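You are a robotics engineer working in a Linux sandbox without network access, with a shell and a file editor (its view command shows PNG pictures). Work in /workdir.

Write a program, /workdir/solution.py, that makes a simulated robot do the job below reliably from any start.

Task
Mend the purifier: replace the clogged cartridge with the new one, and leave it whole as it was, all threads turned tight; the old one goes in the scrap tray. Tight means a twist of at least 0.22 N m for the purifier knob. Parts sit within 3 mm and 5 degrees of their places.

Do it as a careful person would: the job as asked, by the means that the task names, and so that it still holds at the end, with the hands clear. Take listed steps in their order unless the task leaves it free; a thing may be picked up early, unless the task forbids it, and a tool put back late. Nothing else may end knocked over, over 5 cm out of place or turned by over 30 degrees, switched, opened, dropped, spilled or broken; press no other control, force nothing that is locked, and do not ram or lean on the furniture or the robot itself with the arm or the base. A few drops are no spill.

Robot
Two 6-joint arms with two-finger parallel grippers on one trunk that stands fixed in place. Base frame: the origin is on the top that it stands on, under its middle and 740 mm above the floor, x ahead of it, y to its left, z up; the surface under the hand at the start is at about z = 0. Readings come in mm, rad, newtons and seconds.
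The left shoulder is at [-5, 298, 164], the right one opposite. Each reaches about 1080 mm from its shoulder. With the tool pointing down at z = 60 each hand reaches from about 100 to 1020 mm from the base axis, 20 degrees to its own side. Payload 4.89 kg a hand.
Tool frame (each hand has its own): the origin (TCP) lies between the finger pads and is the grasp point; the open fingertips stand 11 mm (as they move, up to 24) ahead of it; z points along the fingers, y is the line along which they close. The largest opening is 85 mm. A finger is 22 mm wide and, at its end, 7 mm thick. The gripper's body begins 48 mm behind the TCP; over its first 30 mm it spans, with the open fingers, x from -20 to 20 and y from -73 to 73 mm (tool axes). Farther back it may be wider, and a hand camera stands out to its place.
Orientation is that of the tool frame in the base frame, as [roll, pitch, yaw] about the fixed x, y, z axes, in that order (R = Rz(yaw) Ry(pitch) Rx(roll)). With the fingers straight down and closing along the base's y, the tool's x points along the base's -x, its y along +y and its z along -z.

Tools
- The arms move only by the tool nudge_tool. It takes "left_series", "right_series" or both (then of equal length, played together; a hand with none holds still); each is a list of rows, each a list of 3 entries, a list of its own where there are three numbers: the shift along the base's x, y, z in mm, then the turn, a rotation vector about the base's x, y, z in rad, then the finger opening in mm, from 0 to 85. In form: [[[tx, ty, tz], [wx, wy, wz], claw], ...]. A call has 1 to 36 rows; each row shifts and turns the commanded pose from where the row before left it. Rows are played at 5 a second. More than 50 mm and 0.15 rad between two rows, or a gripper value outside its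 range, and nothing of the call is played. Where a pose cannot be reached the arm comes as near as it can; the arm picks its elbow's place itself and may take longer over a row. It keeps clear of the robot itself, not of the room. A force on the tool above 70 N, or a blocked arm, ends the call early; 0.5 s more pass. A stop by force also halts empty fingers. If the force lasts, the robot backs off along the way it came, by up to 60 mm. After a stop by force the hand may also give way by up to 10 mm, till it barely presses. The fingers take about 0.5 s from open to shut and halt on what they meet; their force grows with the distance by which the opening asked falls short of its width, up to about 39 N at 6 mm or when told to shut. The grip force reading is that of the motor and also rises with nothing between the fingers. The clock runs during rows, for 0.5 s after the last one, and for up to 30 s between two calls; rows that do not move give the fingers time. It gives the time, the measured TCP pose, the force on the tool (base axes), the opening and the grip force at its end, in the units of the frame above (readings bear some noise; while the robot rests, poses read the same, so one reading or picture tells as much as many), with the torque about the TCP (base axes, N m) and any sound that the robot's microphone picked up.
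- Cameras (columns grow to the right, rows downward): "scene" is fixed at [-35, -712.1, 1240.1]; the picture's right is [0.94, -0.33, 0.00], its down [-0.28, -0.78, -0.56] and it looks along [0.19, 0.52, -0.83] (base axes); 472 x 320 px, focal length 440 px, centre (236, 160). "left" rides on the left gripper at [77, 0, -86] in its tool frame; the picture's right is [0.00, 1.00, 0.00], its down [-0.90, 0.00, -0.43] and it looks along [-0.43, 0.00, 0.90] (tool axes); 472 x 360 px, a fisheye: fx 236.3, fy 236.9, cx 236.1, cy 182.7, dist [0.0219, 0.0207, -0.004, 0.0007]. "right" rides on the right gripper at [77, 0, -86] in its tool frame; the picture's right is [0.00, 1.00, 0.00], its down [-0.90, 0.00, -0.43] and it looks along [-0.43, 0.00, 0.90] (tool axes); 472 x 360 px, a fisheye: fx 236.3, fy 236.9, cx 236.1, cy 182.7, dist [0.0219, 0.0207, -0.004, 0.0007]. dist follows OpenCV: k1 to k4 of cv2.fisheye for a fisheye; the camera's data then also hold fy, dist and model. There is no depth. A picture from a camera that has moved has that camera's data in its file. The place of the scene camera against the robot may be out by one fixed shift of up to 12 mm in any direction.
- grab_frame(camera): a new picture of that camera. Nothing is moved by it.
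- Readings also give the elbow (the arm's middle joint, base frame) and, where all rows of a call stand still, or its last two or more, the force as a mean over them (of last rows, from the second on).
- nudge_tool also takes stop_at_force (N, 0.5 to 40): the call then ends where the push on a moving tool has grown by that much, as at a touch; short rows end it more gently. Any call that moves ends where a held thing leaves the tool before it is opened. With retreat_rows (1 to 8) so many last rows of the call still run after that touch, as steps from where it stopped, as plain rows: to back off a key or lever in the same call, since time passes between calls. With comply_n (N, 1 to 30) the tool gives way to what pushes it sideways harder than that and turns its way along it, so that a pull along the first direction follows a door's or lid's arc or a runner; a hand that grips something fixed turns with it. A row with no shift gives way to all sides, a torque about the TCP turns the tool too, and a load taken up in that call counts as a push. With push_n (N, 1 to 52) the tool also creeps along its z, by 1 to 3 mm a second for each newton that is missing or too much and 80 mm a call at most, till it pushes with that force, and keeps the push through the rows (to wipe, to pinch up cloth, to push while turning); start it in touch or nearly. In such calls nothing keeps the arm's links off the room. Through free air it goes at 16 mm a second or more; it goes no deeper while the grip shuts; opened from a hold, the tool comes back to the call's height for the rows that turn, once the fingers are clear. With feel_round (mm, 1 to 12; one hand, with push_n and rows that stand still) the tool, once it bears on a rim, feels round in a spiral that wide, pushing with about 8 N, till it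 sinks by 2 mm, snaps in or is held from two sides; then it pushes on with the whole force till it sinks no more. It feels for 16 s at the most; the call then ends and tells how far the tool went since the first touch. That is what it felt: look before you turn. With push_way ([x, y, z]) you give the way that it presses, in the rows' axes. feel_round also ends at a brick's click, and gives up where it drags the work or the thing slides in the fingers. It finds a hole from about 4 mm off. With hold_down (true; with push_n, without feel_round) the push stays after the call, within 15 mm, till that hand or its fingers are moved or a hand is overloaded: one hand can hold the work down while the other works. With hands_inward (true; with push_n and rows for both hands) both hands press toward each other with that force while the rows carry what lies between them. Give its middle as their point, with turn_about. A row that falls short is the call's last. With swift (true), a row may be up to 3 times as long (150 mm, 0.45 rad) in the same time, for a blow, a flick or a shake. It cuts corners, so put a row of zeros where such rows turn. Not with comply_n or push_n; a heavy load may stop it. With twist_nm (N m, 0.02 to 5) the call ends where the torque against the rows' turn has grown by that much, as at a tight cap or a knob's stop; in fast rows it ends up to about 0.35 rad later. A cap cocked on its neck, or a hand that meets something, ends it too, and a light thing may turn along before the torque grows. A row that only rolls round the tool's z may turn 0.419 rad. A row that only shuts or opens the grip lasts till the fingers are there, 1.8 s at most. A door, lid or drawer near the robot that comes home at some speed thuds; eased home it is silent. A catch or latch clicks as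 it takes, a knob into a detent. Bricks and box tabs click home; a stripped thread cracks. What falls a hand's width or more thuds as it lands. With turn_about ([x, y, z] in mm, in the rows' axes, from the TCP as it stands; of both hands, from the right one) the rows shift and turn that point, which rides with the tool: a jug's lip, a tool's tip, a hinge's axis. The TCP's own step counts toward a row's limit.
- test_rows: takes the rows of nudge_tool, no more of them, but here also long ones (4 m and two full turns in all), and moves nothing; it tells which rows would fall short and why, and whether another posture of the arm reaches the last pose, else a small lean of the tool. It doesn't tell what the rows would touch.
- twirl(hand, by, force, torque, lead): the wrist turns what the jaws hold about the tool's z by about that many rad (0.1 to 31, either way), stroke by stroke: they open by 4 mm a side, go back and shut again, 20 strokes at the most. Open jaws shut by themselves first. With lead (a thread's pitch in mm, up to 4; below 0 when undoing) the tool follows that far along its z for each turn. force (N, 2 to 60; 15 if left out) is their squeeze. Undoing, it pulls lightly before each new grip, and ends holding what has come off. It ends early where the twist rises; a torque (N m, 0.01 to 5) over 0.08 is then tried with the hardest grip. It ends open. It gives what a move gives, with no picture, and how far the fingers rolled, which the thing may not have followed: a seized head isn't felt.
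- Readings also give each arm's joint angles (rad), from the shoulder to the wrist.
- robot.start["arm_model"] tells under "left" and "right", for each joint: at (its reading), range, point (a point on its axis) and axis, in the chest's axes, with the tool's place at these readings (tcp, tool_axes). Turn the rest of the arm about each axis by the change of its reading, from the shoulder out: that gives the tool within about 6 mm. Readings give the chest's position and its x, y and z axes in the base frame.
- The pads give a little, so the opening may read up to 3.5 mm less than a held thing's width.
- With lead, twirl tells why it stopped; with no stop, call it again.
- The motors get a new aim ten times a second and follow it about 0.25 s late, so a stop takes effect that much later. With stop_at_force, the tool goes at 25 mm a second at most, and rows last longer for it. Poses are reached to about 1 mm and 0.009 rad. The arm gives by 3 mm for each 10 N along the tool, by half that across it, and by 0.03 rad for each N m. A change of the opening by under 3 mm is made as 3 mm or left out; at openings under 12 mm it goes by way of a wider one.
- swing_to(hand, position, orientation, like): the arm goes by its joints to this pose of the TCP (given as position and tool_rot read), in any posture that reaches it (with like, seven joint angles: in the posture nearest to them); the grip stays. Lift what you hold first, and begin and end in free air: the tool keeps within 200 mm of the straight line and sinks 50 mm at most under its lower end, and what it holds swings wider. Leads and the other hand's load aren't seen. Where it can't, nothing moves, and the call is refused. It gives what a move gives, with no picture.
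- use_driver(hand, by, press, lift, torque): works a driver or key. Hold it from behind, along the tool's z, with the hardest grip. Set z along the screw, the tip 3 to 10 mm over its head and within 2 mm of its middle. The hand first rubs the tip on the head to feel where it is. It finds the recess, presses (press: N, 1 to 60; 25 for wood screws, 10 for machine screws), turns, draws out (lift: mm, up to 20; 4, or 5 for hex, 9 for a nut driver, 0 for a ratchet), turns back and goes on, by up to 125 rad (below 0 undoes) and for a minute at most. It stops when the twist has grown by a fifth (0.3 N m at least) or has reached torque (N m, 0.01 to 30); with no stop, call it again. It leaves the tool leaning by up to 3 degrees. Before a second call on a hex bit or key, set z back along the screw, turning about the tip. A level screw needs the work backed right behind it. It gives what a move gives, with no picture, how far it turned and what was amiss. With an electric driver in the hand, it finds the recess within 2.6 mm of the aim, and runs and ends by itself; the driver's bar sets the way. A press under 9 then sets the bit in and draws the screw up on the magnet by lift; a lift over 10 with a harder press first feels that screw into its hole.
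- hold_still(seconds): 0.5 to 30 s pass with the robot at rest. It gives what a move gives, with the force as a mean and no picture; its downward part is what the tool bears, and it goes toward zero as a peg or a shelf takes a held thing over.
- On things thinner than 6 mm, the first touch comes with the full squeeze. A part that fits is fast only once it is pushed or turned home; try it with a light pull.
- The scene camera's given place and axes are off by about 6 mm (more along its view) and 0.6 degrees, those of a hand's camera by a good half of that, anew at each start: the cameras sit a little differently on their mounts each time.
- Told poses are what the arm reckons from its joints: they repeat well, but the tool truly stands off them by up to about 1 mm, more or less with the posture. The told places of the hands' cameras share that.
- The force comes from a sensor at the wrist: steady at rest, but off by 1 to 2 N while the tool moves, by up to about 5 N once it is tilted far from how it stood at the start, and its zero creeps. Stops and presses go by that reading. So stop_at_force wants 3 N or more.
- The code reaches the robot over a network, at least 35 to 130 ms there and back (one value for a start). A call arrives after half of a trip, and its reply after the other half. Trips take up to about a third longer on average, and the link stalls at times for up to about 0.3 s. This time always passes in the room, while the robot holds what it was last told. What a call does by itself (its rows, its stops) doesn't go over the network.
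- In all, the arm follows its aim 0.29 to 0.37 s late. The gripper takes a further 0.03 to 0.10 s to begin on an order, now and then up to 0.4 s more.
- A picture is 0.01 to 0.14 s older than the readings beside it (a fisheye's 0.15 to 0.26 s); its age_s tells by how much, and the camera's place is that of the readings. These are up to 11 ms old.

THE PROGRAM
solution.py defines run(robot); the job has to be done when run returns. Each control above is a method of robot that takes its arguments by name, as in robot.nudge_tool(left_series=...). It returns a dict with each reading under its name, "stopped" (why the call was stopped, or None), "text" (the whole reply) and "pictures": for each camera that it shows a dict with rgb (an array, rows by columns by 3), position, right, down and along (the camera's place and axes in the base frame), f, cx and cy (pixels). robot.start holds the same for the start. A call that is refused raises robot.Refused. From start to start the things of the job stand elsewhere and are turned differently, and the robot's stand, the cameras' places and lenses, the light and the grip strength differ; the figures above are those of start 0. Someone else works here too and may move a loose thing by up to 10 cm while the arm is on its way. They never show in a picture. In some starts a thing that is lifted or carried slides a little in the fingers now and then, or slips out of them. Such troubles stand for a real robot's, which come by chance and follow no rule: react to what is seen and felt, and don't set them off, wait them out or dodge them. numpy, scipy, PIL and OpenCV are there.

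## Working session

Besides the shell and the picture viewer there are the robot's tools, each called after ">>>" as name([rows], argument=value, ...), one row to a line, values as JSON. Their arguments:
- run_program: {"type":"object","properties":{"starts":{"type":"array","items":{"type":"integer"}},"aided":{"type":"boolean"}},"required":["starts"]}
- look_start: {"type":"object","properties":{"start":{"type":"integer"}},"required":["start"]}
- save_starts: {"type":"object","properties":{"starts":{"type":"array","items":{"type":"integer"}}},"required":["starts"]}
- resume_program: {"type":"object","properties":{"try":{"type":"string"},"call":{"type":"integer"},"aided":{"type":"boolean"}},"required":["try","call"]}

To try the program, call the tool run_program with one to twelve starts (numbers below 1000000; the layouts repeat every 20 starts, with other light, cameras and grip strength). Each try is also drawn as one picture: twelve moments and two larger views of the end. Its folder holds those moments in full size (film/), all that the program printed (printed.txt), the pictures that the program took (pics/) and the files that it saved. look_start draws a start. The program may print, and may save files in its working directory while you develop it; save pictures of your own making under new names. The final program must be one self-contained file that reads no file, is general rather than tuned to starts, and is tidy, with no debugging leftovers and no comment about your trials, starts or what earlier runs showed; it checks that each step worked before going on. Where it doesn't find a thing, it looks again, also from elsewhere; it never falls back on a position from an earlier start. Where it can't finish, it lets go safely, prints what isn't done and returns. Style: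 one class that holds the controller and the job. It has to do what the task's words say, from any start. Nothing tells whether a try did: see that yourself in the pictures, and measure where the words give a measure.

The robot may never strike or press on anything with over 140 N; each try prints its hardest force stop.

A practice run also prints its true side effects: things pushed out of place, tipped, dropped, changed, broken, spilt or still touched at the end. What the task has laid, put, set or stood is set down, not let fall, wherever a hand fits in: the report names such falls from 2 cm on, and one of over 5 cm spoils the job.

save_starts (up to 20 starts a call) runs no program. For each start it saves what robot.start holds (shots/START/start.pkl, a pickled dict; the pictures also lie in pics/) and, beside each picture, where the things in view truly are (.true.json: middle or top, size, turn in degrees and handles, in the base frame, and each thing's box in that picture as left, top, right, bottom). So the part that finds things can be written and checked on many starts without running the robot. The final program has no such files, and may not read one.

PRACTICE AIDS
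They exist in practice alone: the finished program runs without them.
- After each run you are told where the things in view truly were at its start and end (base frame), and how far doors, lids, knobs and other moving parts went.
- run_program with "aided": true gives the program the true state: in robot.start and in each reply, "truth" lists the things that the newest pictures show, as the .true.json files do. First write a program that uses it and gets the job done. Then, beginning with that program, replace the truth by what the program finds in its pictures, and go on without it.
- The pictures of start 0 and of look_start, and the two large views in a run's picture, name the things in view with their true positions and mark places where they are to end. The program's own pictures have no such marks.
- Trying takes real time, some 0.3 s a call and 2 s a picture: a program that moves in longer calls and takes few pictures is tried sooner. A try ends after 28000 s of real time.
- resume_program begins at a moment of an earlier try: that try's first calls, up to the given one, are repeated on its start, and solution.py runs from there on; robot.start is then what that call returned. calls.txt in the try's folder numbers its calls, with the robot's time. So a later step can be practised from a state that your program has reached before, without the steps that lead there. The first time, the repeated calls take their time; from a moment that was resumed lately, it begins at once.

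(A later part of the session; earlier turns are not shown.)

```bash
cd /workdir && cat dev/src/c_vision* dev/src/d_finding*
```

```text
    # ------------------------------------------------------------------ cameras

    def balanced(self, view):
        """A picture's colours, scaled so that the wooden top always looks the same. The camera's cast
        is taken once, from the strip of table in front of the robot; its exposure changes all the time."""
        rgb = view.lens['rgb'].astype(np.float32)
        if self.cast is None:
            strip = self.sample(rgb, self.project(view, STRIP))
            strip = strip[(strip.min(axis=1) > 30) & (strip.max(axis=1) < 250)]
            self.cast = np.float32(WOOD / WOOD[1] / np.median(strip / strip[:, 1:2], axis=0))
        glare = rgb[..., 0] >= 250
        red, green, blue = cv2.split(rgb * self.cast)
        red[glare] = np.maximum(red, WOOD[0] / WOOD[1] * green)[glare]
        wood = (blue < 0.8 * green) & (red > 1.06 * green) & (green > 0.7 * red) & (green > 60)
        if wood.mean() > 0.02:
            self.exposure = float(WOOD[1] / np.median(green[wood]))
        return self.exposure * cv2.merge([red, green, blue])

    def make_view(self, picture):
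        """A hand camera's picture with its colours sorted and the own fingers masked."""
        left, _, right = np.linalg.svd(np.column_stack([picture[k] for k in ('right', 'down', 'along')]))
        held = {self.held.name: self.held_pose()} if self.held else {}
        view = Record(lens=picture, origin=np.array(picture['position']), axes=left @ right, held=held)
        rgb = view.rgb = self.balanced(view)
        red, green, blue = cv2.split(cv2.GaussianBlur(rgb, (0, 0), 0.7))
        bright, dim = np.maximum(np.maximum(red, green), blue), np.minimum(np.minimum(red, green), blue)
        view.shade = {'blue': blue - red, 'green': np.minimum(green - red, green - blue), 'dark': -bright,
                      'olive': green - 1.4 * red}
        view.mask = {
            'blue': (blue > 1.08 * red + 12) & (blue > 1.04 * green + 5),
            'green': (red < 0.92 * green - 3) & (blue < 0.92 * green - 3) & (green - red > 0.58 * (green - blue)),
            'olive': (red < 0.98 * green - 1) & (blue < 0.85 * green - 4) & (green - red < 0.58 * (green - blue)),
            'dark': (bright < 135) & (bright - dim < np.where(bright < 100, 42, 25)),
            'red': (red > 1.7 * green + 10) & (red > 1.7 * blue + 10),
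            'white': (red > 90) & (blue > 0.72 * red) & (blue > 0.8 * green) & (red > 0.8 * blue),
            'wood': (red > 80) & (green > 0.76 * red) & (green < red) & (blue > 0.38 * red) & (blue < 0.8 * green),
        }
        rows, columns = np.indices(rgb.shape[:2])
        blind = (np.hypot(columns - picture['cx'], rows - picture['cy']) > 258).astype(np.uint8)
        position, rotation = self.tool()
        for box in self.hand_boxes(self.reading('grip_width'))[:-2]:
            pixels = self.project(view, position + self.box_points(box, 10) @ rotation.T)
            cv2.fillConvexPoly(blind, cv2.convexHull(np.round(pixels).astype(np.int32)), 1)
        view.clear = cv2.dilate(blind, np.ones((5, 5), np.uint8)) == 0
        return view

    def camera(self, view, change=np.zeros(6)):
        """The camera's place and axes, with the correction of its mount."""
        mount = self.mount + change
        return view.origin + view.axes @ mount[:3], view.axes @ self.turn(mount[3:])

    @staticmethod
    def distortion(lens, angle):
        return 1 + sum(k * angle ** (2 * i + 2) for i, k in enumerate(lens['dist']))

    def project(self, view, points, change=np.zeros(6)):
        origin, axes = self.camera(view, change)
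        local, lens = (points - origin) @ axes, view.lens
        off = np.hypot(local[..., 0], local[..., 1]) + 1e-9
        angle = np.minimum(np.arctan2(off, local[..., 2]), 1.6)
        scale = angle * self.distortion(lens, angle) / off
        return local[..., :2] * scale[..., None] * [lens['f'], lens['fy']] + [lens['cx'], lens['cy']]

    def unproject(self, view, pixels, height):
        """Where the rays through these pixels meet a level plane."""
        origin, axes = self.camera(view)
        lens = view.lens
        flat = (pixels - np.array([lens['cx'], lens['cy']])) / [lens['f'], lens['fy']]
        off = angle = np.linalg.norm(flat, axis=-1, keepdims=True) + 1e-9
        for _ in range(6):
            angle = off / self.distortion(lens, angle)
        rays = np.concatenate([flat / off * np.sin(angle), np.cos(angle)], axis=-1) @ axes.T
        return origin + rays * (height - origin[2]) / np.minimum(rays[..., 2:], -0.05)

    @staticmethod
    def sample(image, pixels):
        pixels = np.asarray(pixels, np.float32)
        grid = pixels.reshape(-1, 1, 2) if pixels.ndim == 2 else pixels
        values = cv2.remap(image.astype(np.float32, copy=False), grid, None, cv2.INTER_LINEAR)
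        return values.reshape(pixels.shape[:-1] + image.shape[2:])

    # ------------------------------------------------------------------ outlines of the parts

    @staticmethod
    def pierces(origin, points, middle, axis, radius, half):
        """Whether the lines of sight to these points pass through a cylinder."""
        start, rays = origin - middle, points - origin
        rise = rays @ axis + 1e-9
        ends = np.sort((np.array([[-half], [half]]) - start @ axis) / rise, axis=0)
        first, last = np.maximum(ends[0], 0), np.minimum(ends[1], 1)
        start, rays = start - (start @ axis) * axis, rays - rise[:, None] * axis
        nearest = np.clip(-(rays @ start) / (np.sum(rays ** 2, axis=1) + 1e-9), first, last)
        return (first < last) & (np.linalg.norm(start + nearest[:, None] * rays, axis=1) < radius)

    def outline(self, view, name, pose):
        """The points of a part's outline in a view, their pixels and normals, and which are in sight."""
        part, origin = PARTS[name], self.camera(view)[0]
        ring = self.ring(pose.axis, 48)
        sight = (pose.middle - origin) / np.linalg.norm(pose.middle - origin)
        plane = self.ring(sight, 4)[:2].T
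        points, normals = [], []
        for shape in part.shapes:
            corners = np.vstack([pose.middle + height * pose.axis + radius * ring for height, radius in shape])
            flat = (corners - origin) @ plane / np.maximum((corners - origin) @ sight, 1)[:, None]
            hull = corners[cv2.convexHull((1000 * flat).astype(np.float32), returnPoints=False)[:, 0]]
            loop = np.vstack([hull, hull[:1]])
            way = np.r_[0, np.cumsum(np.linalg.norm(np.diff(self.project(view, loop), axis=0), axis=1))]
            stops = np.linspace(0, way[-1], 72, endpoint=False)
            loop = np.column_stack([np.interp(stops, way, loop[:, i]) for i in range(3)])
            pixels = self.project(view, loop)
            normal = (np.roll(pixels, -1, axis=0) - np.roll(pixels, 1, axis=0))[:, ::-1] * [1, -1]
            normal *= np.sign(np.sum(normal * (pixels - pixels.mean(axis=0))))
            points.append(loop)
            normals.append(normal / (np.linalg.norm(normal, axis=1, keepdims=True) + 1e-9))
        points, normals = np.vstack(points), np.vstack(normals)
        seen = self.in_sight(view, name, pose, points)
        points, normals = points[seen], normals[seen]
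        return Record(points=points, pixels=self.project(view, points), normals=normals, share=seen.mean())

    def solids(self, name, poses):
        """The purifier's foot and the parts other than this one, as cylinders (middle, axis, radius, half length)."""
        solids = [(other.middle, other.axis, PARTS[key].radius + 1, PARTS[key].height / 2 - 1)
                  for key, other in poses.items()
                  if key != name and not (name == HOUSING and PARTS[key].core and self.on_rod(other))]
        if self.centre is not None:
            solids += [(self.centre + 12 * Z, Z, 62, 11), (self.centre + 28 * Z, Z, 37, 9)]
        return solids

    def in_sight(self, view, name, pose, points):
        """Which points of a part are hidden neither by the fingers, the purifier nor any part."""
        solids = self.solids(name, {**self.poses, **view.held})
        if PARTS[name].core:
            solids.append((pose.middle, pose.axis, PARTS[name].radius - 1.5, PARTS[name].core))
        seen = self.sample(view.clear, self.project(view, points)) > 0.99
        for solid in solids:
            seen &= ~self.pierces(self.camera(view)[0], points, *solid)
        return seen

    def filled(self, view, name, pose):
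        """The share of a part's coloured shapes that shows the colour, of what is in sight. For a lying
        cartridge the lit upper side of its caps will do, but bare table must not show between them."""
        def share(spokes):
            points = np.vstack([pose.middle + height * pose.axis + part.radius * spokes
                                for shape in part.shapes for height in np.linspace(shape[0][0], shape[-1][0], 5)[1:-1]])
            seen = self.in_sight(view, name, pose, points)
            return self.sample(view.mask[part.colour], self.project(view, points))[seen].sum() / max(seen.sum(), 1)

        part, ring = PARTS[name], self.ring(pose.axis, 12)
        if not part.core or abs(pose.axis[2]) > 0.5:
            return share(0.72 * ring)
        core = self.project(view, pose.middle + np.linspace(-25, 25, 6)[:, None, None] * pose.axis + 15 * ring)
        if self.sample(view.mask['wood'] & view.clear, core).sum() > 0.7 * self.sample(view.clear, core).sum():
            return 0.0
        return max(share(0.72 * ring), share(0.95 * ring[ring[:, 2] > 0.3]))

    def edges(self, view, name, outline, reach):
        """How far out along each normal the part's colour ends in the picture, and whether it does."""
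        colour = PARTS[name].colour
        steps = np.arange(-reach - 1.5, reach + 1.6, 0.5)
        lines = outline.pixels[:, None] + steps[:, None] * outline.normals[:, None]
        shade = self.sample(view.shade[colour], lines)
        inside = self.sample(view.mask[colour], lines)
        fall = shade[:, :-4] - shade[:, 4:]
        backed = np.maximum(inside[:, :-4], inside[:, 1:-3]) > 0.3
        merit = np.where(backed, 1.0, 0.35) * fall * np.exp(-0.5 * (steps[2:-2] / reach) ** 2)
        best, index = np.clip(merit.argmax(axis=1), 1, fall.shape[1] - 2), np.arange(len(fall))
        before, peak, after = (fall[index, best + i] for i in (-1, 0, 1))
        fine = np.clip(0.25 * (after - before) / np.maximum(2 * peak - before - after, 1e-3), -0.5, 0.5)
        return steps[2:-2][best] + fine, peak > 9

    def agreement(self, view, name, pose):
        """The share of the visible outline that the picture bears out, and the share that is visible."""
        outline = self.outline(view, name, pose)
        if len(outline.points) < 12:
            return 0.0, 0.0
        offset, found = self.edges(view, name, outline, 3)
        mask = view.mask[PARTS[name].colour]
        inside, outside = (self.sample(mask, outline.pixels + step * outline.normals) for step in (-1.5, 3))
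        return np.mean((found & (np.abs(offset) < 1.5)) * (0.6 + 0.4 * inside) - 0.7 * outside), outline.share

    def fit(self, views, name, pose, shifts, tilts=(), mount=(), reaches=(10, 6, 4, 2.5, 2.5)):
        """Fit a part's pose to the views. Each of shifts, tilts and mount lists the ways in which
        the middle, the axis and the camera's mount are free, scaled to how far they may be off."""
        ways = np.array([np.r_[way, np.zeros(9)] for way in shifts] + [np.r_[STILL, way, np.zeros(6)] for way in tilts]
                        + [np.r_[np.zeros(6), way] for way in mount])
        total = np.zeros(len(ways))
        for reach in reaches:
            system, error = np.eye(len(ways)), -total
            for view in views:
                outline = self.outline(view, name, pose)
                if len(outline.points) < 12:
                    continue
                offset, found = self.edges(view, name, outline, reach)
                slopes = []
                for way in 1e-3 * ways:
                    moved = outline.points + way[:3] + np.cross(way[3:6], outline.points - pose.middle)
                    drift = self.project(view, moved, way[6:]) - outline.pixels
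                    slopes.append(1e3 * np.sum(drift * outline.normals, axis=1))
                slopes = np.array(slopes)
                weight = found / (1 + (offset / (0.35 * reach)) ** 2)
                system += (slopes * weight) @ slopes.T
                error = error + (slopes * weight) @ offset
            step = np.linalg.solve(system, error)
            total += step
            change = step @ ways
            pose = Record(middle=pose.middle + change[:3], axis=self.turn(change[3:6]) @ pose.axis)
            self.mount = self.mount + change[6:]
        return pose

    # ------------------------------------------------------------------ finding the parts

    def look(self):
        """Take a picture once the hand is at rest."""
        self.pause(1)
        return self.make_view(self.robot.grab_frame(camera=self.hand)['pictures'][self.hand])

    def seated(self, name):
        return Record(middle=self.centre + PARTS[name].seat * Z, axis=Z)

    def on_rod(self, pose):
        return self.apart(pose.middle, self.centre) < 8 and pose.axis[2] > 0.95

    def hangs(self, name, pose):
        """Whether the housing hangs at a slant, with its open end caught on the rod."""
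        mouth = pose.middle - PARTS[name].height / 2 * pose.axis
        return name == HOUSING and not self.on_rod(pose) and np.linalg.norm(mouth - self.centre - SNAG * Z) < 25

    def floor(self, place):
        """The height of what a part rests on at a place."""
        return FOOT.top if self.apart(place, self.centre) < FOOT.radius else TRAY.floor * self.in_tray(place)

    @staticmethod
    def depth(name, axis):
        """How far a part reaches below its middle."""
        return PARTS[name].height / 2 * abs(axis[2]) + PARTS[name].radius * np.hypot(*axis[:2])

    def refine(self, views, name, pose):
        """Fit a pose within the freedom that its way of resting leaves."""
        if self.on_rod(pose):
            return self.fit(views, name, pose, [0.5 * X, 0.5 * Y, 8 * Z])
        if self.hangs(name, pose):
            return self.fit(views, name, pose, 8 * np.eye(3), [0.2 * X, 0.2 * Y, 0.2 * Z])
        if abs(pose.axis[2]) > 0.99:
            return self.fit(views, name, pose, [20 * X, 20 * Y])
        reach = PARTS[name].height / 2
        propped = (self.apart(pose.middle, self.centre) < FOOT.radius + reach
                   or self.in_tray(pose.middle, -reach) and not self.in_tray(pose.middle, reach))
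        play = 8 if propped else 1
        return self.fit(views, name, pose, [20 * X, 20 * Y, play * Z], [0.4 * Z, 0.03 * play * np.cross(pose.axis, Z)])

    @staticmethod
    def patches(view, colour, least):
        """The middles of the patches of a colour that have at least so many pixels, and of their thick parts."""
        depth = cv2.distanceTransform((view.mask[colour] & view.clear).astype(np.uint8), cv2.DIST_L2, 5)
        found = []
        for level in (0, 4, 8, 14):
            _, _, sizes, middles = cv2.connectedComponentsWithStats((depth > level).astype(np.uint8))
            found += [middle for middle in middles[1:][sizes[1:, cv2.CC_STAT_AREA] >= (5 if level else least)]
                      if all(np.linalg.norm(middle - other) > 6 + level for other in found)]
        return found

    def guesses(self, view, name):
        """Poses that could account for the patches of a part's colour in a view."""
        part = PARTS[name]
        cap = part.core and part.core + 4
        ways = [(Z, up * Z) for up in ((cap,) if cap else np.array([0, 0.15, 0.3]) * part.height)]
        ways += [(axis, cap * axis + up * Z) for axis in self.ring(Z, 16) for up in ((0, 17) if cap else (0,))]
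        poses = [Record(middle=self.seated(name).middle + lift * Z, axis=Z) for lift in (0, 11)]
        for tilt, side in product((0.5, 0.85) if name == HOUSING else (), self.ring(Z, 12)):
            axis = self.turn(tilt * side) @ Z
            poses.append(Record(middle=self.centre + SNAG * Z + part.height / 2 * axis, axis=axis))
        for pixel in self.patches(view, part.colour, 25):
            for (axis, offset), floor in product(ways, (0, TRAY.floor, FOOT.top)):
                middle = self.unproject(view, pixel, floor + self.depth(name, axis) + offset[2]) - offset
                if abs(self.floor(middle) - floor) < 1:
                    poses.append(Record(middle=middle, axis=axis))
        return [pose for pose in poses if self.is_open(pose.middle) and self.filled(view, name, pose) > 0.2]

    def merit(self, view, name, pose):
        """How well a view bears out a pose, from 0 to 1; None where too little of the part is in sight."""
        score, share = self.agreement(view, name, pose)
        return score * min(1.0, 1.4 * self.filled(view, name, pose)) * (0.8 + 0.2 * share) if share > 0.4 else None

    def is_possible(self, name, pose):
        """Whether a part could rest like this: not sunk into the table or another thing, nor in the air."""
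        part = PARTS[name]
        if self.on_rod(pose):
            return -4 < pose.middle[2] - part.seat < 25
        if self.hangs(name, pose):
            return True
        waist = pose.middle + (part.radius - 6) * self.ring(pose.axis, 8)
        inner = np.vstack([waist + end * (part.height / 2 - 5) * pose.axis for end in (-1, 0, 1)])
        overlaps = any(self.pierces(pose.middle, inner, *solid).any() for solid in self.solids(name, self.poses))
        gap = pose.middle[2] - self.depth(name, pose.axis) - self.floor(pose.middle)
        return self.is_open(pose.middle) and not overlaps and -8 < gap < 35

    def hole_contrast(self, view, name, pose):
        """The brightness of the middle of the end that faces the camera, against that round it;
        None where that end is not seen well enough."""
        origin, ring = self.camera(view)[0], self.ring(pose.axis, 8)
        face = pose.middle + np.sign((origin - pose.middle) @ pose.axis) * PARTS[name].height / 2 * pose.axis
        facing = (origin - face) @ (face - pose.middle) / (PARTS[name].height / 2)
        if 330 * facing < np.sum((origin - face) ** 2) or not self.in_sight(view, name, pose, face + 10 * ring).all():
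            return None
        light = cv2.GaussianBlur(view.rgb.max(axis=2), (0, 0), 1.2)
        spots = face + np.vstack([STILL, 2 * ring, 4 * ring])
        around = np.sort(self.sample(light, self.project(view, spots[:, None] + 7 * ring)))[:, 1]
        return np.min(self.sample(light, self.project(view, spots)) / around)

    def right_way_up(self, view, name, pose):
        """Turn a pose end for end where the hole in one end of the part shows that it lies the other way."""
        contrast = self.hole_contrast(view, name, pose) if PARTS[name].holed and not self.on_rod(pose) else None
        if contrast is None:
            return pose
        toward = np.sign((self.camera(view)[0] - pose.middle) @ pose.axis)
        sign = toward * PARTS[name].holed * (1 if contrast < 0.7 else -1)
        return self.refine([view], name, Record(middle=pose.middle, axis=sign * pose.axis))

    def detect(self, views, name, least=0.3):
        """The pose of a part that the views bear out best, if they show the part. One that lies is
        taken to have toppled with its top away from where it last was."""
        best = None
        for guess in [guess for view in views[-3:] for guess in self.guesses(view, name)]:
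            pose = self.refine(views, name, guess)
            merits = [merit for view in views if (merit := self.merit(view, name, pose)) is not None]
            merit = np.mean(merits or [0]) - 0.15 * (pose.axis[2] < 0.95)
            if merit > least and self.is_possible(name, pose):
                best, least = pose, merit
        if best and best.axis[2] < 0.5 and name in self.last_places:
            best.axis = best.axis * np.copysign(1, (best.middle - self.last_places[name])[:2] @ best.axis[:2])
        return best

    def coarseness(self, view, place):
        """How far along the table one pixel of a view reaches at a place."""
        sight = self.camera(view)[0] - place
        return sight @ sight / (view.lens['f'] * max(sight[2], 1))

    def track(self, view, name):
        """Bring a part's pose up to date, as far as the view is sharp enough; tell whether it shows the part."""
        known = self.poses.get(name)
        pose = known and self.refine([view], name, known)
        merit = self.merit(view, name, pose) if pose else 0
        if merit is None:
            return False
        if merit < 0.35 or not self.is_possible(name, pose):
            pose = self.detect([view], name, 0.5 if known else 0.3)
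        if not pose:
            return False
        coarseness = self.coarseness(view, pose.middle)
        if not known and coarseness > 3.5:
            return False
        if not known or coarseness < 1.5 or self.apart(known.middle, pose.middle) > 5 * coarseness:
            self.poses[name] = self.right_way_up(view, name, pose)
            self.last_places[name] = pose.middle - 50 * self.poses[name].axis
        return True

    def observe(self):
        """Look, and follow up all that may have moved. Gives the names of the loose parts in sight."""
        view = self.look()
        if self.held:
            self.track_held(view)
        self.track_tray(view)
        self.table |= self.top_view([view], 'wood', 0) > 0.5
        return [name for name in PARTS if not (self.held and self.held.name == name) and self.track(view, name)]

    def grasp(self, name, pose, stance):
        """How a part lies in the tool frame once the fingers, which centre it, have closed."""
        rotation = self.orientation(stance)
        middle, axis = (pose.middle - stance[:3]) @ rotation * [1, 0, 1], pose.axis @ rotation * [1, 0, 1]
        return Record(name=name, middle=middle, axis=axis / np.linalg.norm(axis))

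    def carried(self, held, stance):
        """The pose of a part that is held so, in a stance."""
        rotation = self.orientation(stance)
        return Record(middle=stance[:3] + rotation @ held.middle, axis=rotation @ held.axis)

    def held_pose(self):
        return self.carried(self.held, self.stance())

    def track_held(self, view):
        """See whether the held part has slid or swung in the fingers; the smaller change is the likelier."""
        name, known, (pivot, rotation) = self.held.name, self.held_pose(), self.tool()
        options = []
        for slide, swing in product((0, 4, 9, 15, 22), (0, -0.17, 0.17, -0.35, 0.35, -0.55, 0.55)):
            if slide < 0.55 * self.depth(name, known.axis):
                turn = self.turn(swing * rotation[:, 1])
                guess = Record(middle=pivot + turn @ (known.middle - pivot - slide * Z), axis=turn @ known.axis)
                pose = self.fit([view], name, guess, [0.7 * X, 0.7 * Y, 2 * Z], [0.03 * rotation[:, 1]])
                change = 0.006 * np.linalg.norm(pose.middle - known.middle) + 0.3 * np.linalg.norm(pose.axis - known.axis)
                options.append((self.agreement(view, name, pose)[0] - change, pose))
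        self.held = self.grasp(name, max(options, key=lambda option: option[0])[1], self.stance())

    def lookouts(self, first):
        """Stances high over the table from which to search, beginning with those near a place.
        They stay over the height of the leaflet until it is known where that stands."""
        places = np.array([(x, y) for x in (220, 430) for y in (-330, -110, 110, 330)])
        places = np.vstack([first[:2], places[self.apart(places, first) > 60]])
        terrain, points = self.terrain(20), self.hand_points(85)
        for swing, place in product((0, 1.6, -1.6), places[np.argsort(self.apart(places, first))]):
            heights = (340, 280, 220) if self.leaflet else (340,)
            stances = (np.r_[place, height, self.heading(place) + swing, 0] for height in heights)
            yield from islice((stance for stance in stances if self.has_room(terrain, stance, points, 0)), 1)

    def search(self, name):
        """Look from one lookout after another until a part is seen. Until the hand has got hold of
        something, a new search goes on with the same round."""
        self.round = self.round or self.lookouts(self.stance())
        for stance in self.round:
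            self.travel(stance)
            if name in self.observe():
                return
        raise LookupError(f'the {name} is nowhere to be seen')

    def locate(self, name):
        if name not in self.poses:
            self.search(name)
        return self.poses[name]

    def find_purifier(self):
        """Find the purifier by its housing. Views from all round give its axis and the camera's mount."""
        views, sightings = [], []
        for stance in self.lookouts(np.array([220.0, -110.0])):
            self.travel(stance)
            views.append(self.look())
            for pixel in self.patches(views[-1], 'blue', 150):
                guess = Record(middle=self.unproject(views[-1], pixel, PARTS[HOUSING].seat), axis=Z)
                pose = self.fit(views[-1:], HOUSING, guess, [20 * X, 20 * Y])
                if (self.merit(views[-1], HOUSING, pose) or 0) > 0.4:
                    sightings.append(pose)
            votes = [sum(self.apart(one.middle, other.middle) < 15 for other in sightings) for one in sightings]
            if len(views) >= 5 and max(votes, default=0) > 1:
                break
        else:
            raise LookupError('the purifier is nowhere to be seen')
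        pose = sightings[np.argmax(votes)]
        self.centre = pose.middle * [1, 1, 0]
        self.poses = {name: self.seated(name) for name in (KNOB, HOUSING, OLD)}
        for height, swing in ((340, 1.6), (210, 1.6), (210, -1.6), (340, -1.6), (340, 0), (210, 0)):
            self.travel(np.r_[self.centre[:2], height, self.heading(self.centre) + swing, 0])
            views.append(self.look())
        for _ in range(2):
            pose = self.fit(views[-6:], HOUSING, pose, [20 * X, 20 * Y], mount=np.diag([4, 4, 4, 0.008, 0.008, 0.008]))
            self.centre = pose.middle * [1, 1, 0]
            self.poses = {name: self.seated(name) for name in (KNOB, HOUSING, OLD)}
        return views
```

```bash
cd /workdir && cat dev/src/e_maps* 
```

```text
    # ------------------------------------------------------------------ maps of the table

    def top_view(self, views, colour, *heights):
        """Where any of the views, looking down steeply enough, shows a colour on all of these level planes."""
        def shows(view, height):
            pixels = self.project(view, np.dstack([GRID, np.full(GRID.shape[:2], height)]))
            steep = self.apart(GRID, view.origin) < 1.8 * (view.origin[2] - height)
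            return steep * self.sample(view.mask[colour] & view.clear, pixels)
        return np.max([np.min([shows(view, height) for height in heights], axis=0) for view in views], axis=0)

    def match(self, picture, boxes, angles):
        """The place and turn at which rectangles (low corner, high corner, weight) best fit a top view."""
        steps = np.arange(-56, 57) * CELL
        offsets = np.stack(np.meshgrid(steps, steps, indexing='ij'), axis=-1)
        best = Record(score=-np.inf)
        for angle in angles:
            axes = self.turn(angle * Z)[:2, :2]
            local = offsets @ axes
            areas = [(np.all((local > low) & (local < high), axis=-1), weight) for low, high, weight in boxes]
            scores = cv2.filter2D(picture, -1, sum(weight * area / area.sum() for area, weight in areas))
            if scores.max() > best.score:
                best = Record(score=scores.max(), place=GRID.reshape(-1, 2)[scores.argmax()], axes=axes)
        return best

    def find_tray(self, views):
        red = self.top_view(views, 'red', TRAY.floor, TRAY.rim) - self.top_view(views, 'wood', TRAY.rim / 2)
        tray = self.match(red, [(-TRAY.half, TRAY.half, 1)], np.radians(np.arange(0, 180, 6)))
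        self.tray = tray if tray.score > 0.4 else None

    def track_tray(self, view):
        """Find the tray anew where it is not known, or where bare table shows along the inside of its rim."""
        if self.tray:
            border = self.in_tray(GRID, 8) & ~self.in_tray(GRID, 20)
            if self.top_view([view], 'wood', TRAY.rim / 2)[border].mean() < 0.15:
                return
        self.find_tray([view])

    def count(self, views, colour, points):
        """In how many of the views each of these points shows a colour."""
        return sum(self.sample(view.mask[colour] & view.clear, self.project(view, points)) for view in views)

    def find_leaflet(self, views):
        """The leaflet faces the robot and leans back. Its foot is where bare table gives way to paper,
        and its sides are where the paper ends on that slope."""
        paper = (self.top_view(views, 'white', 0) - self.top_view(views, 'wood', 0)) * (GRID[..., 0] < FARTHEST)
        half = LEAFLET.half
        edge = [((0, -half), (30, half), 1), ((-30, -half), (0, half), -1)]
        leaflet = self.match(paper, edge, np.radians(np.arange(-36, 37, 2)))
        if leaflet.score > 0.9:
            height, along = np.meshgrid([10.0, 30, 50, 70], np.arange(-2 * half, 2 * half + 1, CELL))
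            depth = height * LEAFLET.depth / LEAFLET.height
            face = np.dstack([leaflet.place + np.dstack([depth, along]) @ leaflet.axes.T, height])
            paper = np.sum(self.count(views, 'white', face) - self.count(views, 'wood', face), axis=1)
            middle = np.convolve(paper, np.ones(int(2 * half / CELL)), 'same').argmax()
            self.leaflet = Record(place=leaflet.place + along[middle, 0] * leaflet.axes[:, 1], axes=leaflet.axes)

    def find_spout(self, views):
        """The spout rises from the white block that stands out from the purifier's foot."""
        def white(*angles):
            block = [self.centre + 22 * Z + out * self.level(angle) for angle in angles for out in range(72, 96, 4)]
            return self.count(views, 'white', np.array(block)).sum()

        self.spout = max(np.radians(np.arange(0, 360, 3)),
                         key=lambda angle: white(angle - 0.06, angle + 0.06) - white(angle - 0.4, angle + 0.4))

    def in_tray(self, place, margin=0):
        if not self.tray:
            return False
        return np.all(np.abs((place[..., :2] - self.tray.place) @ self.tray.axes) < TRAY.half - margin, axis=-1)

    def is_open(self, place):
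        """Whether a part could be here, rather than in the robot's feet or behind the pictures on the leaflet."""
        if self.leaflet:
            depth, along = (place[:2] - self.leaflet.place) @ self.leaflet.axes
            if depth > 0 and abs(along) < LEAFLET.half + 0.6 * depth:
                return False
        feet = np.array([MAST[0][:2], *self.bases.values()])
        return self.apart(feet, place).min() > 75 and self.apart(place, self.centre) < 600

    def columns(self, without):
        """What stands on the table, the leaflet apart, as upright columns (x, y, radius, top), without one part.
        If that part is on the rod, the rod and all else on it are left out with it."""
        bare = without in self.poses and self.on_rod(self.poses[without])
        columns = list(MAST)
        for hand, base in self.bases.items():
            columns.append((*base, 80, 230))
            if hand != self.hand:
                angle = SIDES[hand] * (self.state[f'{hand}_joint angles'][0] + np.pi / 2)
                columns.append((*(base + 140 * self.level(-angle)[:2]), 85, 900))
        if self.spout is not None:
            axes = self.turn(self.spout * Z)[:2, :2]
            columns += [(*(self.centre[:2] + axes @ (x, y)), radius, top)
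                        for x, y, radius, top in PURIFIER if x or y or not bare]
        if self.tray:
            rim = [corner * TRAY.half for along in np.linspace(-1, 1, 26) for side in (-1, 1)
                   for corner in (np.array([along, side]), np.array([side, along]))]
            columns += [(*(self.tray.place + self.tray.axes @ point), 3, TRAY.rim) for point in rim]
        for name, pose in self.poses.items():
            part, lean = PARTS[name], np.hypot(*pose.axis[:2])
            if name != without and not (bare and self.on_rod(pose)):
                reach = max(part.height / 2 - 0.7 * part.radius * lean, 0)
                for x, y, z in pose.middle + np.linspace(-reach, reach, 7)[:, None] * pose.axis:
                    columns.append((x, y, part.radius, z + part.radius * lean))
        return columns

    def terrain(self, margin, without=None):
        """The height of what stands on each cell, with a margin round it."""
        heights = np.zeros(GRID.shape[:2], np.float32)
        for x, y, radius, top in sorted(self.columns(without), key=lambda column: column[3]):
            row, column, size = (round(16 * length / CELL) for length in (*([x, y] - GRID[0, 0]), radius + margin))
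            cv2.circle(heights, (column, row), size, float(top + margin), -1, shift=4)
        if self.leaflet:
            depth, along = np.moveaxis((GRID - self.leaflet.place) @ self.leaflet.axes, -1, 0)
            under = (np.abs(along) < LEAFLET.half + margin) & (depth < LEAFLET.depth + margin)
            heights = np.maximum(heights, under * (depth + 2 * margin) * LEAFLET.height / LEAFLET.depth)
        return heights

    @staticmethod
    def lookup(grid, points):
        cells = np.clip(np.round((points[..., :2] - GRID[0, 0]) / CELL).astype(int), 0, np.array(grid.shape) - 1)
        return grid[cells[..., 0], cells[..., 1]]

    @staticmethod
    def room(free):
        """How far each cell is from the nearest that is not free."""
        return CELL * cv2.distanceTransform(free.astype(np.uint8), cv2.DIST_L2, 5)

    def free_spots(self, name):
        """Patches of bare table, near the purifier, with room round them for the hand; the best come first."""
        terrain = self.terrain(0)
        bare = cv2.morphologyEx(self.table.astype(np.uint8), cv2.MORPH_CLOSE, np.ones((3, 3), np.uint8)) > 0
        margin = self.room(bare & (terrain == 0)) - PARTS[name].radius
        elbow_room = self.room(terrain < 60)
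        merit = np.minimum(margin, 55) + 0.6 * np.minimum(elbow_room, 115) - 0.15 * self.apart(GRID, self.centre)
        out = self.apart(GRID, self.bases[self.hand])
        left = (margin > 10) & (out > 280) & (out < 780) & (GRID[..., 0] > 120)
        while left.any():
            spot = GRID[left][merit[left].argmax()]
            left &= self.apart(GRID, spot) > 50
            yield spot

    def tray_spots(self):
        shifts = ((0, 0), (24, 0), (-24, 0), (0, 18), (0, -18))
        return [self.tray.place + self.tray.axes @ shift for shift in shifts if self.tray]
```

```bash
cd /workdir && cat dev/src/f_handling*
```

```text
    # ------------------------------------------------------------------ ways over the table

    def hand_points(self, opening, held=None):
        """Points all over the gripper and what it holds, in the tool frame."""
        points = [self.box_points(box, 14) for box in self.hand_boxes(opening)]
        if held:
            part, ring = PARTS[held.name], self.ring(held.axis, 12)
            points += [held.middle + along * part.height * held.axis + out * part.radius * ring
                       for along in np.linspace(-0.5, 0.5, 7) for out in (0.5, 1)]
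        return np.vstack(points)

    def headroom(self, terrain, stance, points):
        """How far the hand and the arm could sink from a stance before they meet the terrain."""
        arm = self.posture(stance)[0][:, None] + BOWL
        points = np.vstack([stance[:3] + points @ self.orientation(stance).T, *arm])
        return np.min(points[:, 2] - self.lookup(terrain, points))

    def has_room(self, terrain, stance, points, descent=100):
        """Whether the hand can come straight down into a stance, to within a touch."""
        return (all(self.posture(stance + height * RISE)[1] for height in (0, descent))
                and self.headroom(terrain, stance, points) > -3)

    def route(self, corners, terrain, points):
        """The stances along straight legs, at heights that clear the terrain, and the cost of that way.
        A held part is kept low; the empty hand stays over all that can stand on the table."""
        path = [corners[0]]
        for goal in corners[1:]:
            count = int(max(self.apart(goal, path[-1]) / 20, np.abs(goal - path[-1])[3:].max() / 0.11)) + 1
            path.extend(np.linspace(path[-1], goal, count + 1)[1:])
        path = np.array(path)
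        lowest = np.array([stance[2] - self.headroom(terrain, stance, points) + 11 for stance in path])
        lowest[[0, -1]] = np.maximum(lowest, path[:, 2])[[0, -1]]
        if not self.held:
            lowest = np.maximum(lowest, np.maximum(path[:, 2], 140))
        way = np.r_[0, np.cumsum(np.linalg.norm(np.diff(path, axis=0) * [1, 1, 0, 60, 90], axis=1) + 1)]
        heights = np.max(lowest - 2.0 * np.maximum(np.abs(way[:, None] - way) - 12, 0), axis=1)
        path[:, 2] = np.minimum(heights, 380)
        awkward = sum(not self.posture(stance)[1] for stance in path)
        return path, np.gradient(way) @ (heights + 40) + 60 * np.abs(np.diff(heights)).sum() + 1e5 * awkward

    def travel(self, goal):
        """Go to a stance, round or over whatever is in the way."""
        start, points = self.stance(), self.hand_points(self.reading('grip_width'), self.held)
        terrain = np.maximum(self.terrain(16), TRAY.rim - 3)
        aside = np.r_[np.cross(goal[:3] - start[:3], Z) / max(self.apart(start, goal), 1), 0, 0]
        ways = [[start, goal]] + [[start, start + along * (goal - start) + side * off * aside, goal]
                                  for along, side, off in product((0.25, 0.5, 0.75), (1, -1), (40, 80, 130, 200))]
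        path = min((self.route(way, terrain, points) for way in ways), key=lambda route: route[1])[0]
        self.follow([*path, goal], 26 if self.held else 45)

    # ------------------------------------------------------------------ planning grips and releases

    def yaws(self):
        """The hand's yaws, beginning with the one that it has at the purifier."""
        return self.heading(self.centre) + np.array(sorted(range(-12, 13), key=abs)) * np.pi / 12

    @staticmethod
    def over(floor, stance):
        """A stance, raised if need be so that the shut fingers stay over a floor."""
        tips = 25 * np.cos(stance[4]) + 11 * abs(np.sin(stance[4]))
        return stance + max(floor + tips - stance[2], 0) * RISE

    def grips(self, name, pose):
        """The stances in which the fingers close across a part's axis."""
        along = np.arctan2(pose.axis[1], pose.axis[0]) + np.pi * np.arange(-2, 3)
        for pitch, yaw in product(PITCHES, self.yaws() if abs(pose.axis[2]) > 0.99 else along):
            forward = self.orientation([*STILL, yaw, pitch])[:, 2]
            point = pose.middle - (PARTS[name].hold - 10) * (pose.axis @ forward) * pose.axis - 10 * forward
            yield self.over(pose.middle[2] - self.depth(name, pose.axis), np.r_[point, yaw, pitch])

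    @staticmethod
    def slant(held):
        """The pitch at which the hand would hold a part upright."""
        return np.arctan2(held.axis[0], -held.axis[2])

    def leans(self, held):
        """The quarter turns from upright in which a part that is held so can be put down, fewest first."""
        return [lean for lean in (0, 1, -1, 2) if abs(self.wrap(self.slant(held) + lean * np.pi / 2)) < 0.95]

    def changes(self, held):
        """How often a part that is held so has yet to be put down and taken anew, to be held from above."""
        return (abs(self.slant(held)) > 0.15) + abs(self.leans(held)[0])

    def failures(self, stance):
        """How many stances like this one have failed since the last that worked."""
        return sum(np.linalg.norm((stance - failed) * [0.02, 0.02, 0, 1, 2]) < 0.5 for failed in self.shunned)

    def stance_for(self, held, place, yaw, lean=0):
        """The stance that brings the middle of a part that is held so to a place."""
        stance = np.r_[STILL, yaw, self.wrap(self.slant(held) + lean * np.pi / 2)]
        return stance + np.r_[place - self.carried(held, stance).middle, 0, 0]

    def release(self, held, spots):
        """How a part that is held so is best put down on one of these spots: as nearly upright as the
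        grip allows and, outside the tray, so that a better grip can follow or, failing that, one that
        is nearly as good. None where there is no way."""
        name, part = held.name, PARTS[held.name]
        terrain, wider = self.terrain(10, without=name), self.terrain(14, without=name)
        loaded, empty = self.hand_points(2 * part.radius + 20, held), self.hand_points(min(2 * part.radius + 28, 85))
        for lean, slack, spot, yaw in product(self.leans(held), (0, 1), spots, self.yaws()):
            floor = self.floor(spot)
            place = np.r_[spot, floor + (part.radius if lean % 2 else part.height / 2)]
            stance = self.over(floor, self.stance_for(held, place, yaw, lean))
            pose = Record(middle=place, axis=self.carried(held, stance).axis)
            if self.failures(stance) or not self.has_room(terrain, stance, loaded):
                continue
            better = (grip for grip in self.grips(name, pose)
                      if self.changes(self.grasp(name, pose, grip)) <= abs(lean) + slack)
            suitable = self.in_tray(spot) or any(self.has_room(wider, grip, empty) for grip in better)
            if suitable and self.can_reach(stance):
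                return Record(stance=stance, pose=pose, points=loaded)
        return None

    def choose_grip(self, name):
        """The stance and the opening with which a part is best taken: with room to spare round the
        fingers, with few changes of grip to follow, and unlike grips that have failed."""
        pose, options, suits_tray = self.poses[name], [], {}
        for stance in self.grips(name, pose):
            held = self.grasp(name, pose, stance)
            slant = round(self.slant(held), 1)
            if name == OLD and slant not in suits_tray:
                suits_tray[slant] = self.release(held, self.tray_spots()) is not None
            cost = abs(stance[4]) if suits_tray.get(slant) else 10 * (self.changes(held) + (name == OLD)) + abs(slant)
            options += [(cost + 6 * self.failures(stance) + risk, margin, stance) for margin, risk in RISKS.items()]
        openings = {margin: min(2 * PARTS[name].radius + 9 + 1.3 * margin, 85) for margin in RISKS}
        checks = {margin: (self.terrain(margin, without=name), self.hand_points(openings[margin])) for margin in RISKS}
        for _, margin, stance in sorted(options, key=lambda option: option[0]):
            terrain, points = checks[margin]
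            if self.has_room(terrain, stance, points) and self.can_reach(stance):
                return Record(stance=stance, opening=openings[margin], push=None)
        return None

    def choose_shove(self, name):
        """Where the shut fingers best come down behind a part to push it away from its neighbours."""
        pose, part, options = self.poses[name], PARTS[name], []
        terrain, points, depth = self.terrain(0, without=name), self.hand_points(0), self.depth(name, pose.axis)
        room = np.minimum(self.room(terrain < pose.middle[2] - depth + 10), 70)
        for yaw, side in product(np.arctan2(pose.axis[1], pose.axis[0]) + np.arange(-4, 5) * np.pi / 2, (1, -1)):
            way = side * self.level(yaw + np.pi / 2)
            behind = 11 + (part.height / 2 if abs(pose.axis @ way) > 0.7 else 0.85 * part.radius)
            stance = np.r_[pose.middle - behind * way + (depth - 0.45 * part.radius + 25) * Z, yaw, 0]
            push = np.r_[60 * way, 0, 0]
            if all(self.posture(stance + change)[1] for change in (0, push, 100 * RISE)):
                headroom = min(self.headroom(terrain, stance + share * push, points) for share in (0, 0.3, 0.6, 1))
                ahead = self.lookup(room, pose.middle + np.linspace(20, 50 + behind, 6)[:, None] * way)
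                if headroom > -18 and ahead.min() > 0.4 * part.radius:
                    options.append((25 * self.failures(stance) - ahead.mean() - min(headroom, 0), stance, push))
        return next((Record(stance=stance, opening=85, push=push) for _, stance, push
                     in sorted(options, key=lambda option: option[0]) if self.can_reach(stance)), None)

    # ------------------------------------------------------------------ taking and setting down

    def has_moved(self, name, planned, limit):
        pose = self.poses[name]
        return self.apart(planned.middle, pose.middle) > limit or pose.axis @ planned.axis < 0.99

    def shove(self, name, stance, push):
        self.shunned.append(stance)
        self.grip(0)
        if not self.follow([stance + 15 * RISE], 5, touch=4):
            self.follow([stance], 1.5, touch=3)
        self.follow([self.stance() + RISE + push], 4, touch=10)
        self.follow([self.stance() + 70 * RISE], 20)
        self.poses[name].middle = self.poses[name].middle + push[:3]

    def carry_off_neighbour(self, name):
        """Take away a part that is close to this one; tell whether there was any."""
        for other, pose in self.poses.items():
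            near = other != name and self.apart(pose.middle, self.poses[name].middle) < 110 and not self.on_rod(pose)
            if near and self.choose_grip(other):
                self.take(other)
                self.park()
                return True
        return False

    def approach(self, name):
        """Bring the open hand over a part until a look from there agrees with the planned grip.
        Where the fingers cannot get round the part, room is made first."""
        for _ in range(8):
            planned = self.locate(name)
            plan = self.choose_grip(name)
            if not plan and self.carry_off_neighbour(name):
                continue
            plan = plan or not self.on_rod(planned) and self.choose_shove(name)
            if not plan:
                del self.poses[name]
                raise RuntimeError(f'the hand cannot get at the {name}')
            self.grip(plan.opening)
            self.travel(plan.stance + max(65, 140 - plan.stance[2]) * RISE)
            if name not in self.observe():
                del self.poses[name]
            elif not self.has_moved(name, planned, 6):
                stance = plan.stance + np.r_[self.poses[name].middle - planned.middle, 0, 0]
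                if plan.push is None:
                    return stance
                self.shove(name, stance, plan.push)
        raise RuntimeError(f'the {name} is not where it seemed to be')

    def reach_for(self, name):
        """Put the open fingers round a part."""
        stance, planned = self.approach(name), self.poses[name]
        self.shunned.append(stance)
        if self.follow([stance + 55 * RISE, stance], 5, touch=7):
            if self.stance()[2] > stance[2] + 5:
                raise RuntimeError(f'the fingers met something on the way to the {name}')
            stance[2] = self.stance()[2] + 1
        if self.track(self.look(), name) and self.has_moved(name, planned, 8):
            raise RuntimeError(f'the {name} is no longer between the fingers')
        self.settle(stance + np.r_[(self.poses[name].middle - planned.middle) * [1, 1, 0], 0, 0])

    def take(self, name):
        """Pick a part up, unless it is in the hand; from the purifier, it is unscrewed or drawn off the rod."""
        if self.held:
            if self.held.name == name:
                return
            self.park()
        self.reach_for(name)
        pose = self.poses[name]
        held = self.grasp(name, pose, self.stance())
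        if name == KNOB and self.on_rod(pose):
            self.unscrew()
        self.grip(0)
        if abs(self.reading('grip_width') - 2 * PARTS[name].radius + 1) > 4:
            raise RuntimeError(f'the fingers did not close on the {name}')
        self.held, self.shunned, self.round = held, [], None
        del self.poses[name]
        start = self.stance()
        if self.on_rod(pose) or self.hangs(name, pose):
            self.lift_off_rod()
        else:
            back = 10 * RISE - np.r_[(15 + 45 * abs(start[4])) * self.tool()[1][:, 2], 0, 0]
            self.follow([start + 10 * RISE, start + back], 12)
        self.observe()

    def lift_off_rod(self):
        pose = self.held_pose()
        foot = pose.middle[2] - self.depth(self.held.name, pose.axis)
        self.follow([self.stance() + (max(ROD_TOP - foot, 0) + 14) * RISE], 12)

    def let_go(self, pose):
        """Open the fingers and rise; the part should have this pose, and is searched for if it has not."""
        name, self.held, self.shunned = self.held.name, None, []
        self.poses[name] = pose
        self.grip(2 * PARTS[name].radius + 20)
        self.follow([self.stance() + 70 * RISE], 20)
        if name not in self.observe():
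            del self.poses[name]
            self.search(name)

    def set_down(self, release):
        """Carry the held part to its spot and lower it until the floor there bears it."""
        name, stance, floor = self.held.name, release.stance, self.floor(release.pose.middle)
        self.shunned.append(stance)
        self.travel(stance + (TRAY.rim + 8 - floor) * RISE)
        self.observe()
        if self.floor(release.pose.middle) != floor or not self.has_room(self.terrain(3), stance, release.points):
            raise RuntimeError(f'the spot for the {name} is no longer free')
        if not self.follow([stance + 15 * RISE, stance - 15 * RISE], 3, touch=4):
            raise RuntimeError(f'the {name} did not come to rest')
        if self.stance()[2] > stance[2] + 16:
            raise RuntimeError(f'something is in the way of the {name}')
        self.let_go(release.pose)

    def park(self):
        """Put the held part down on a free patch of the table."""
        release = self.release(self.held, list(self.free_spots(self.held.name)))
        if not release:
            raise RuntimeError(f'there is no room for the {self.held.name}')
        self.set_down(release)
```

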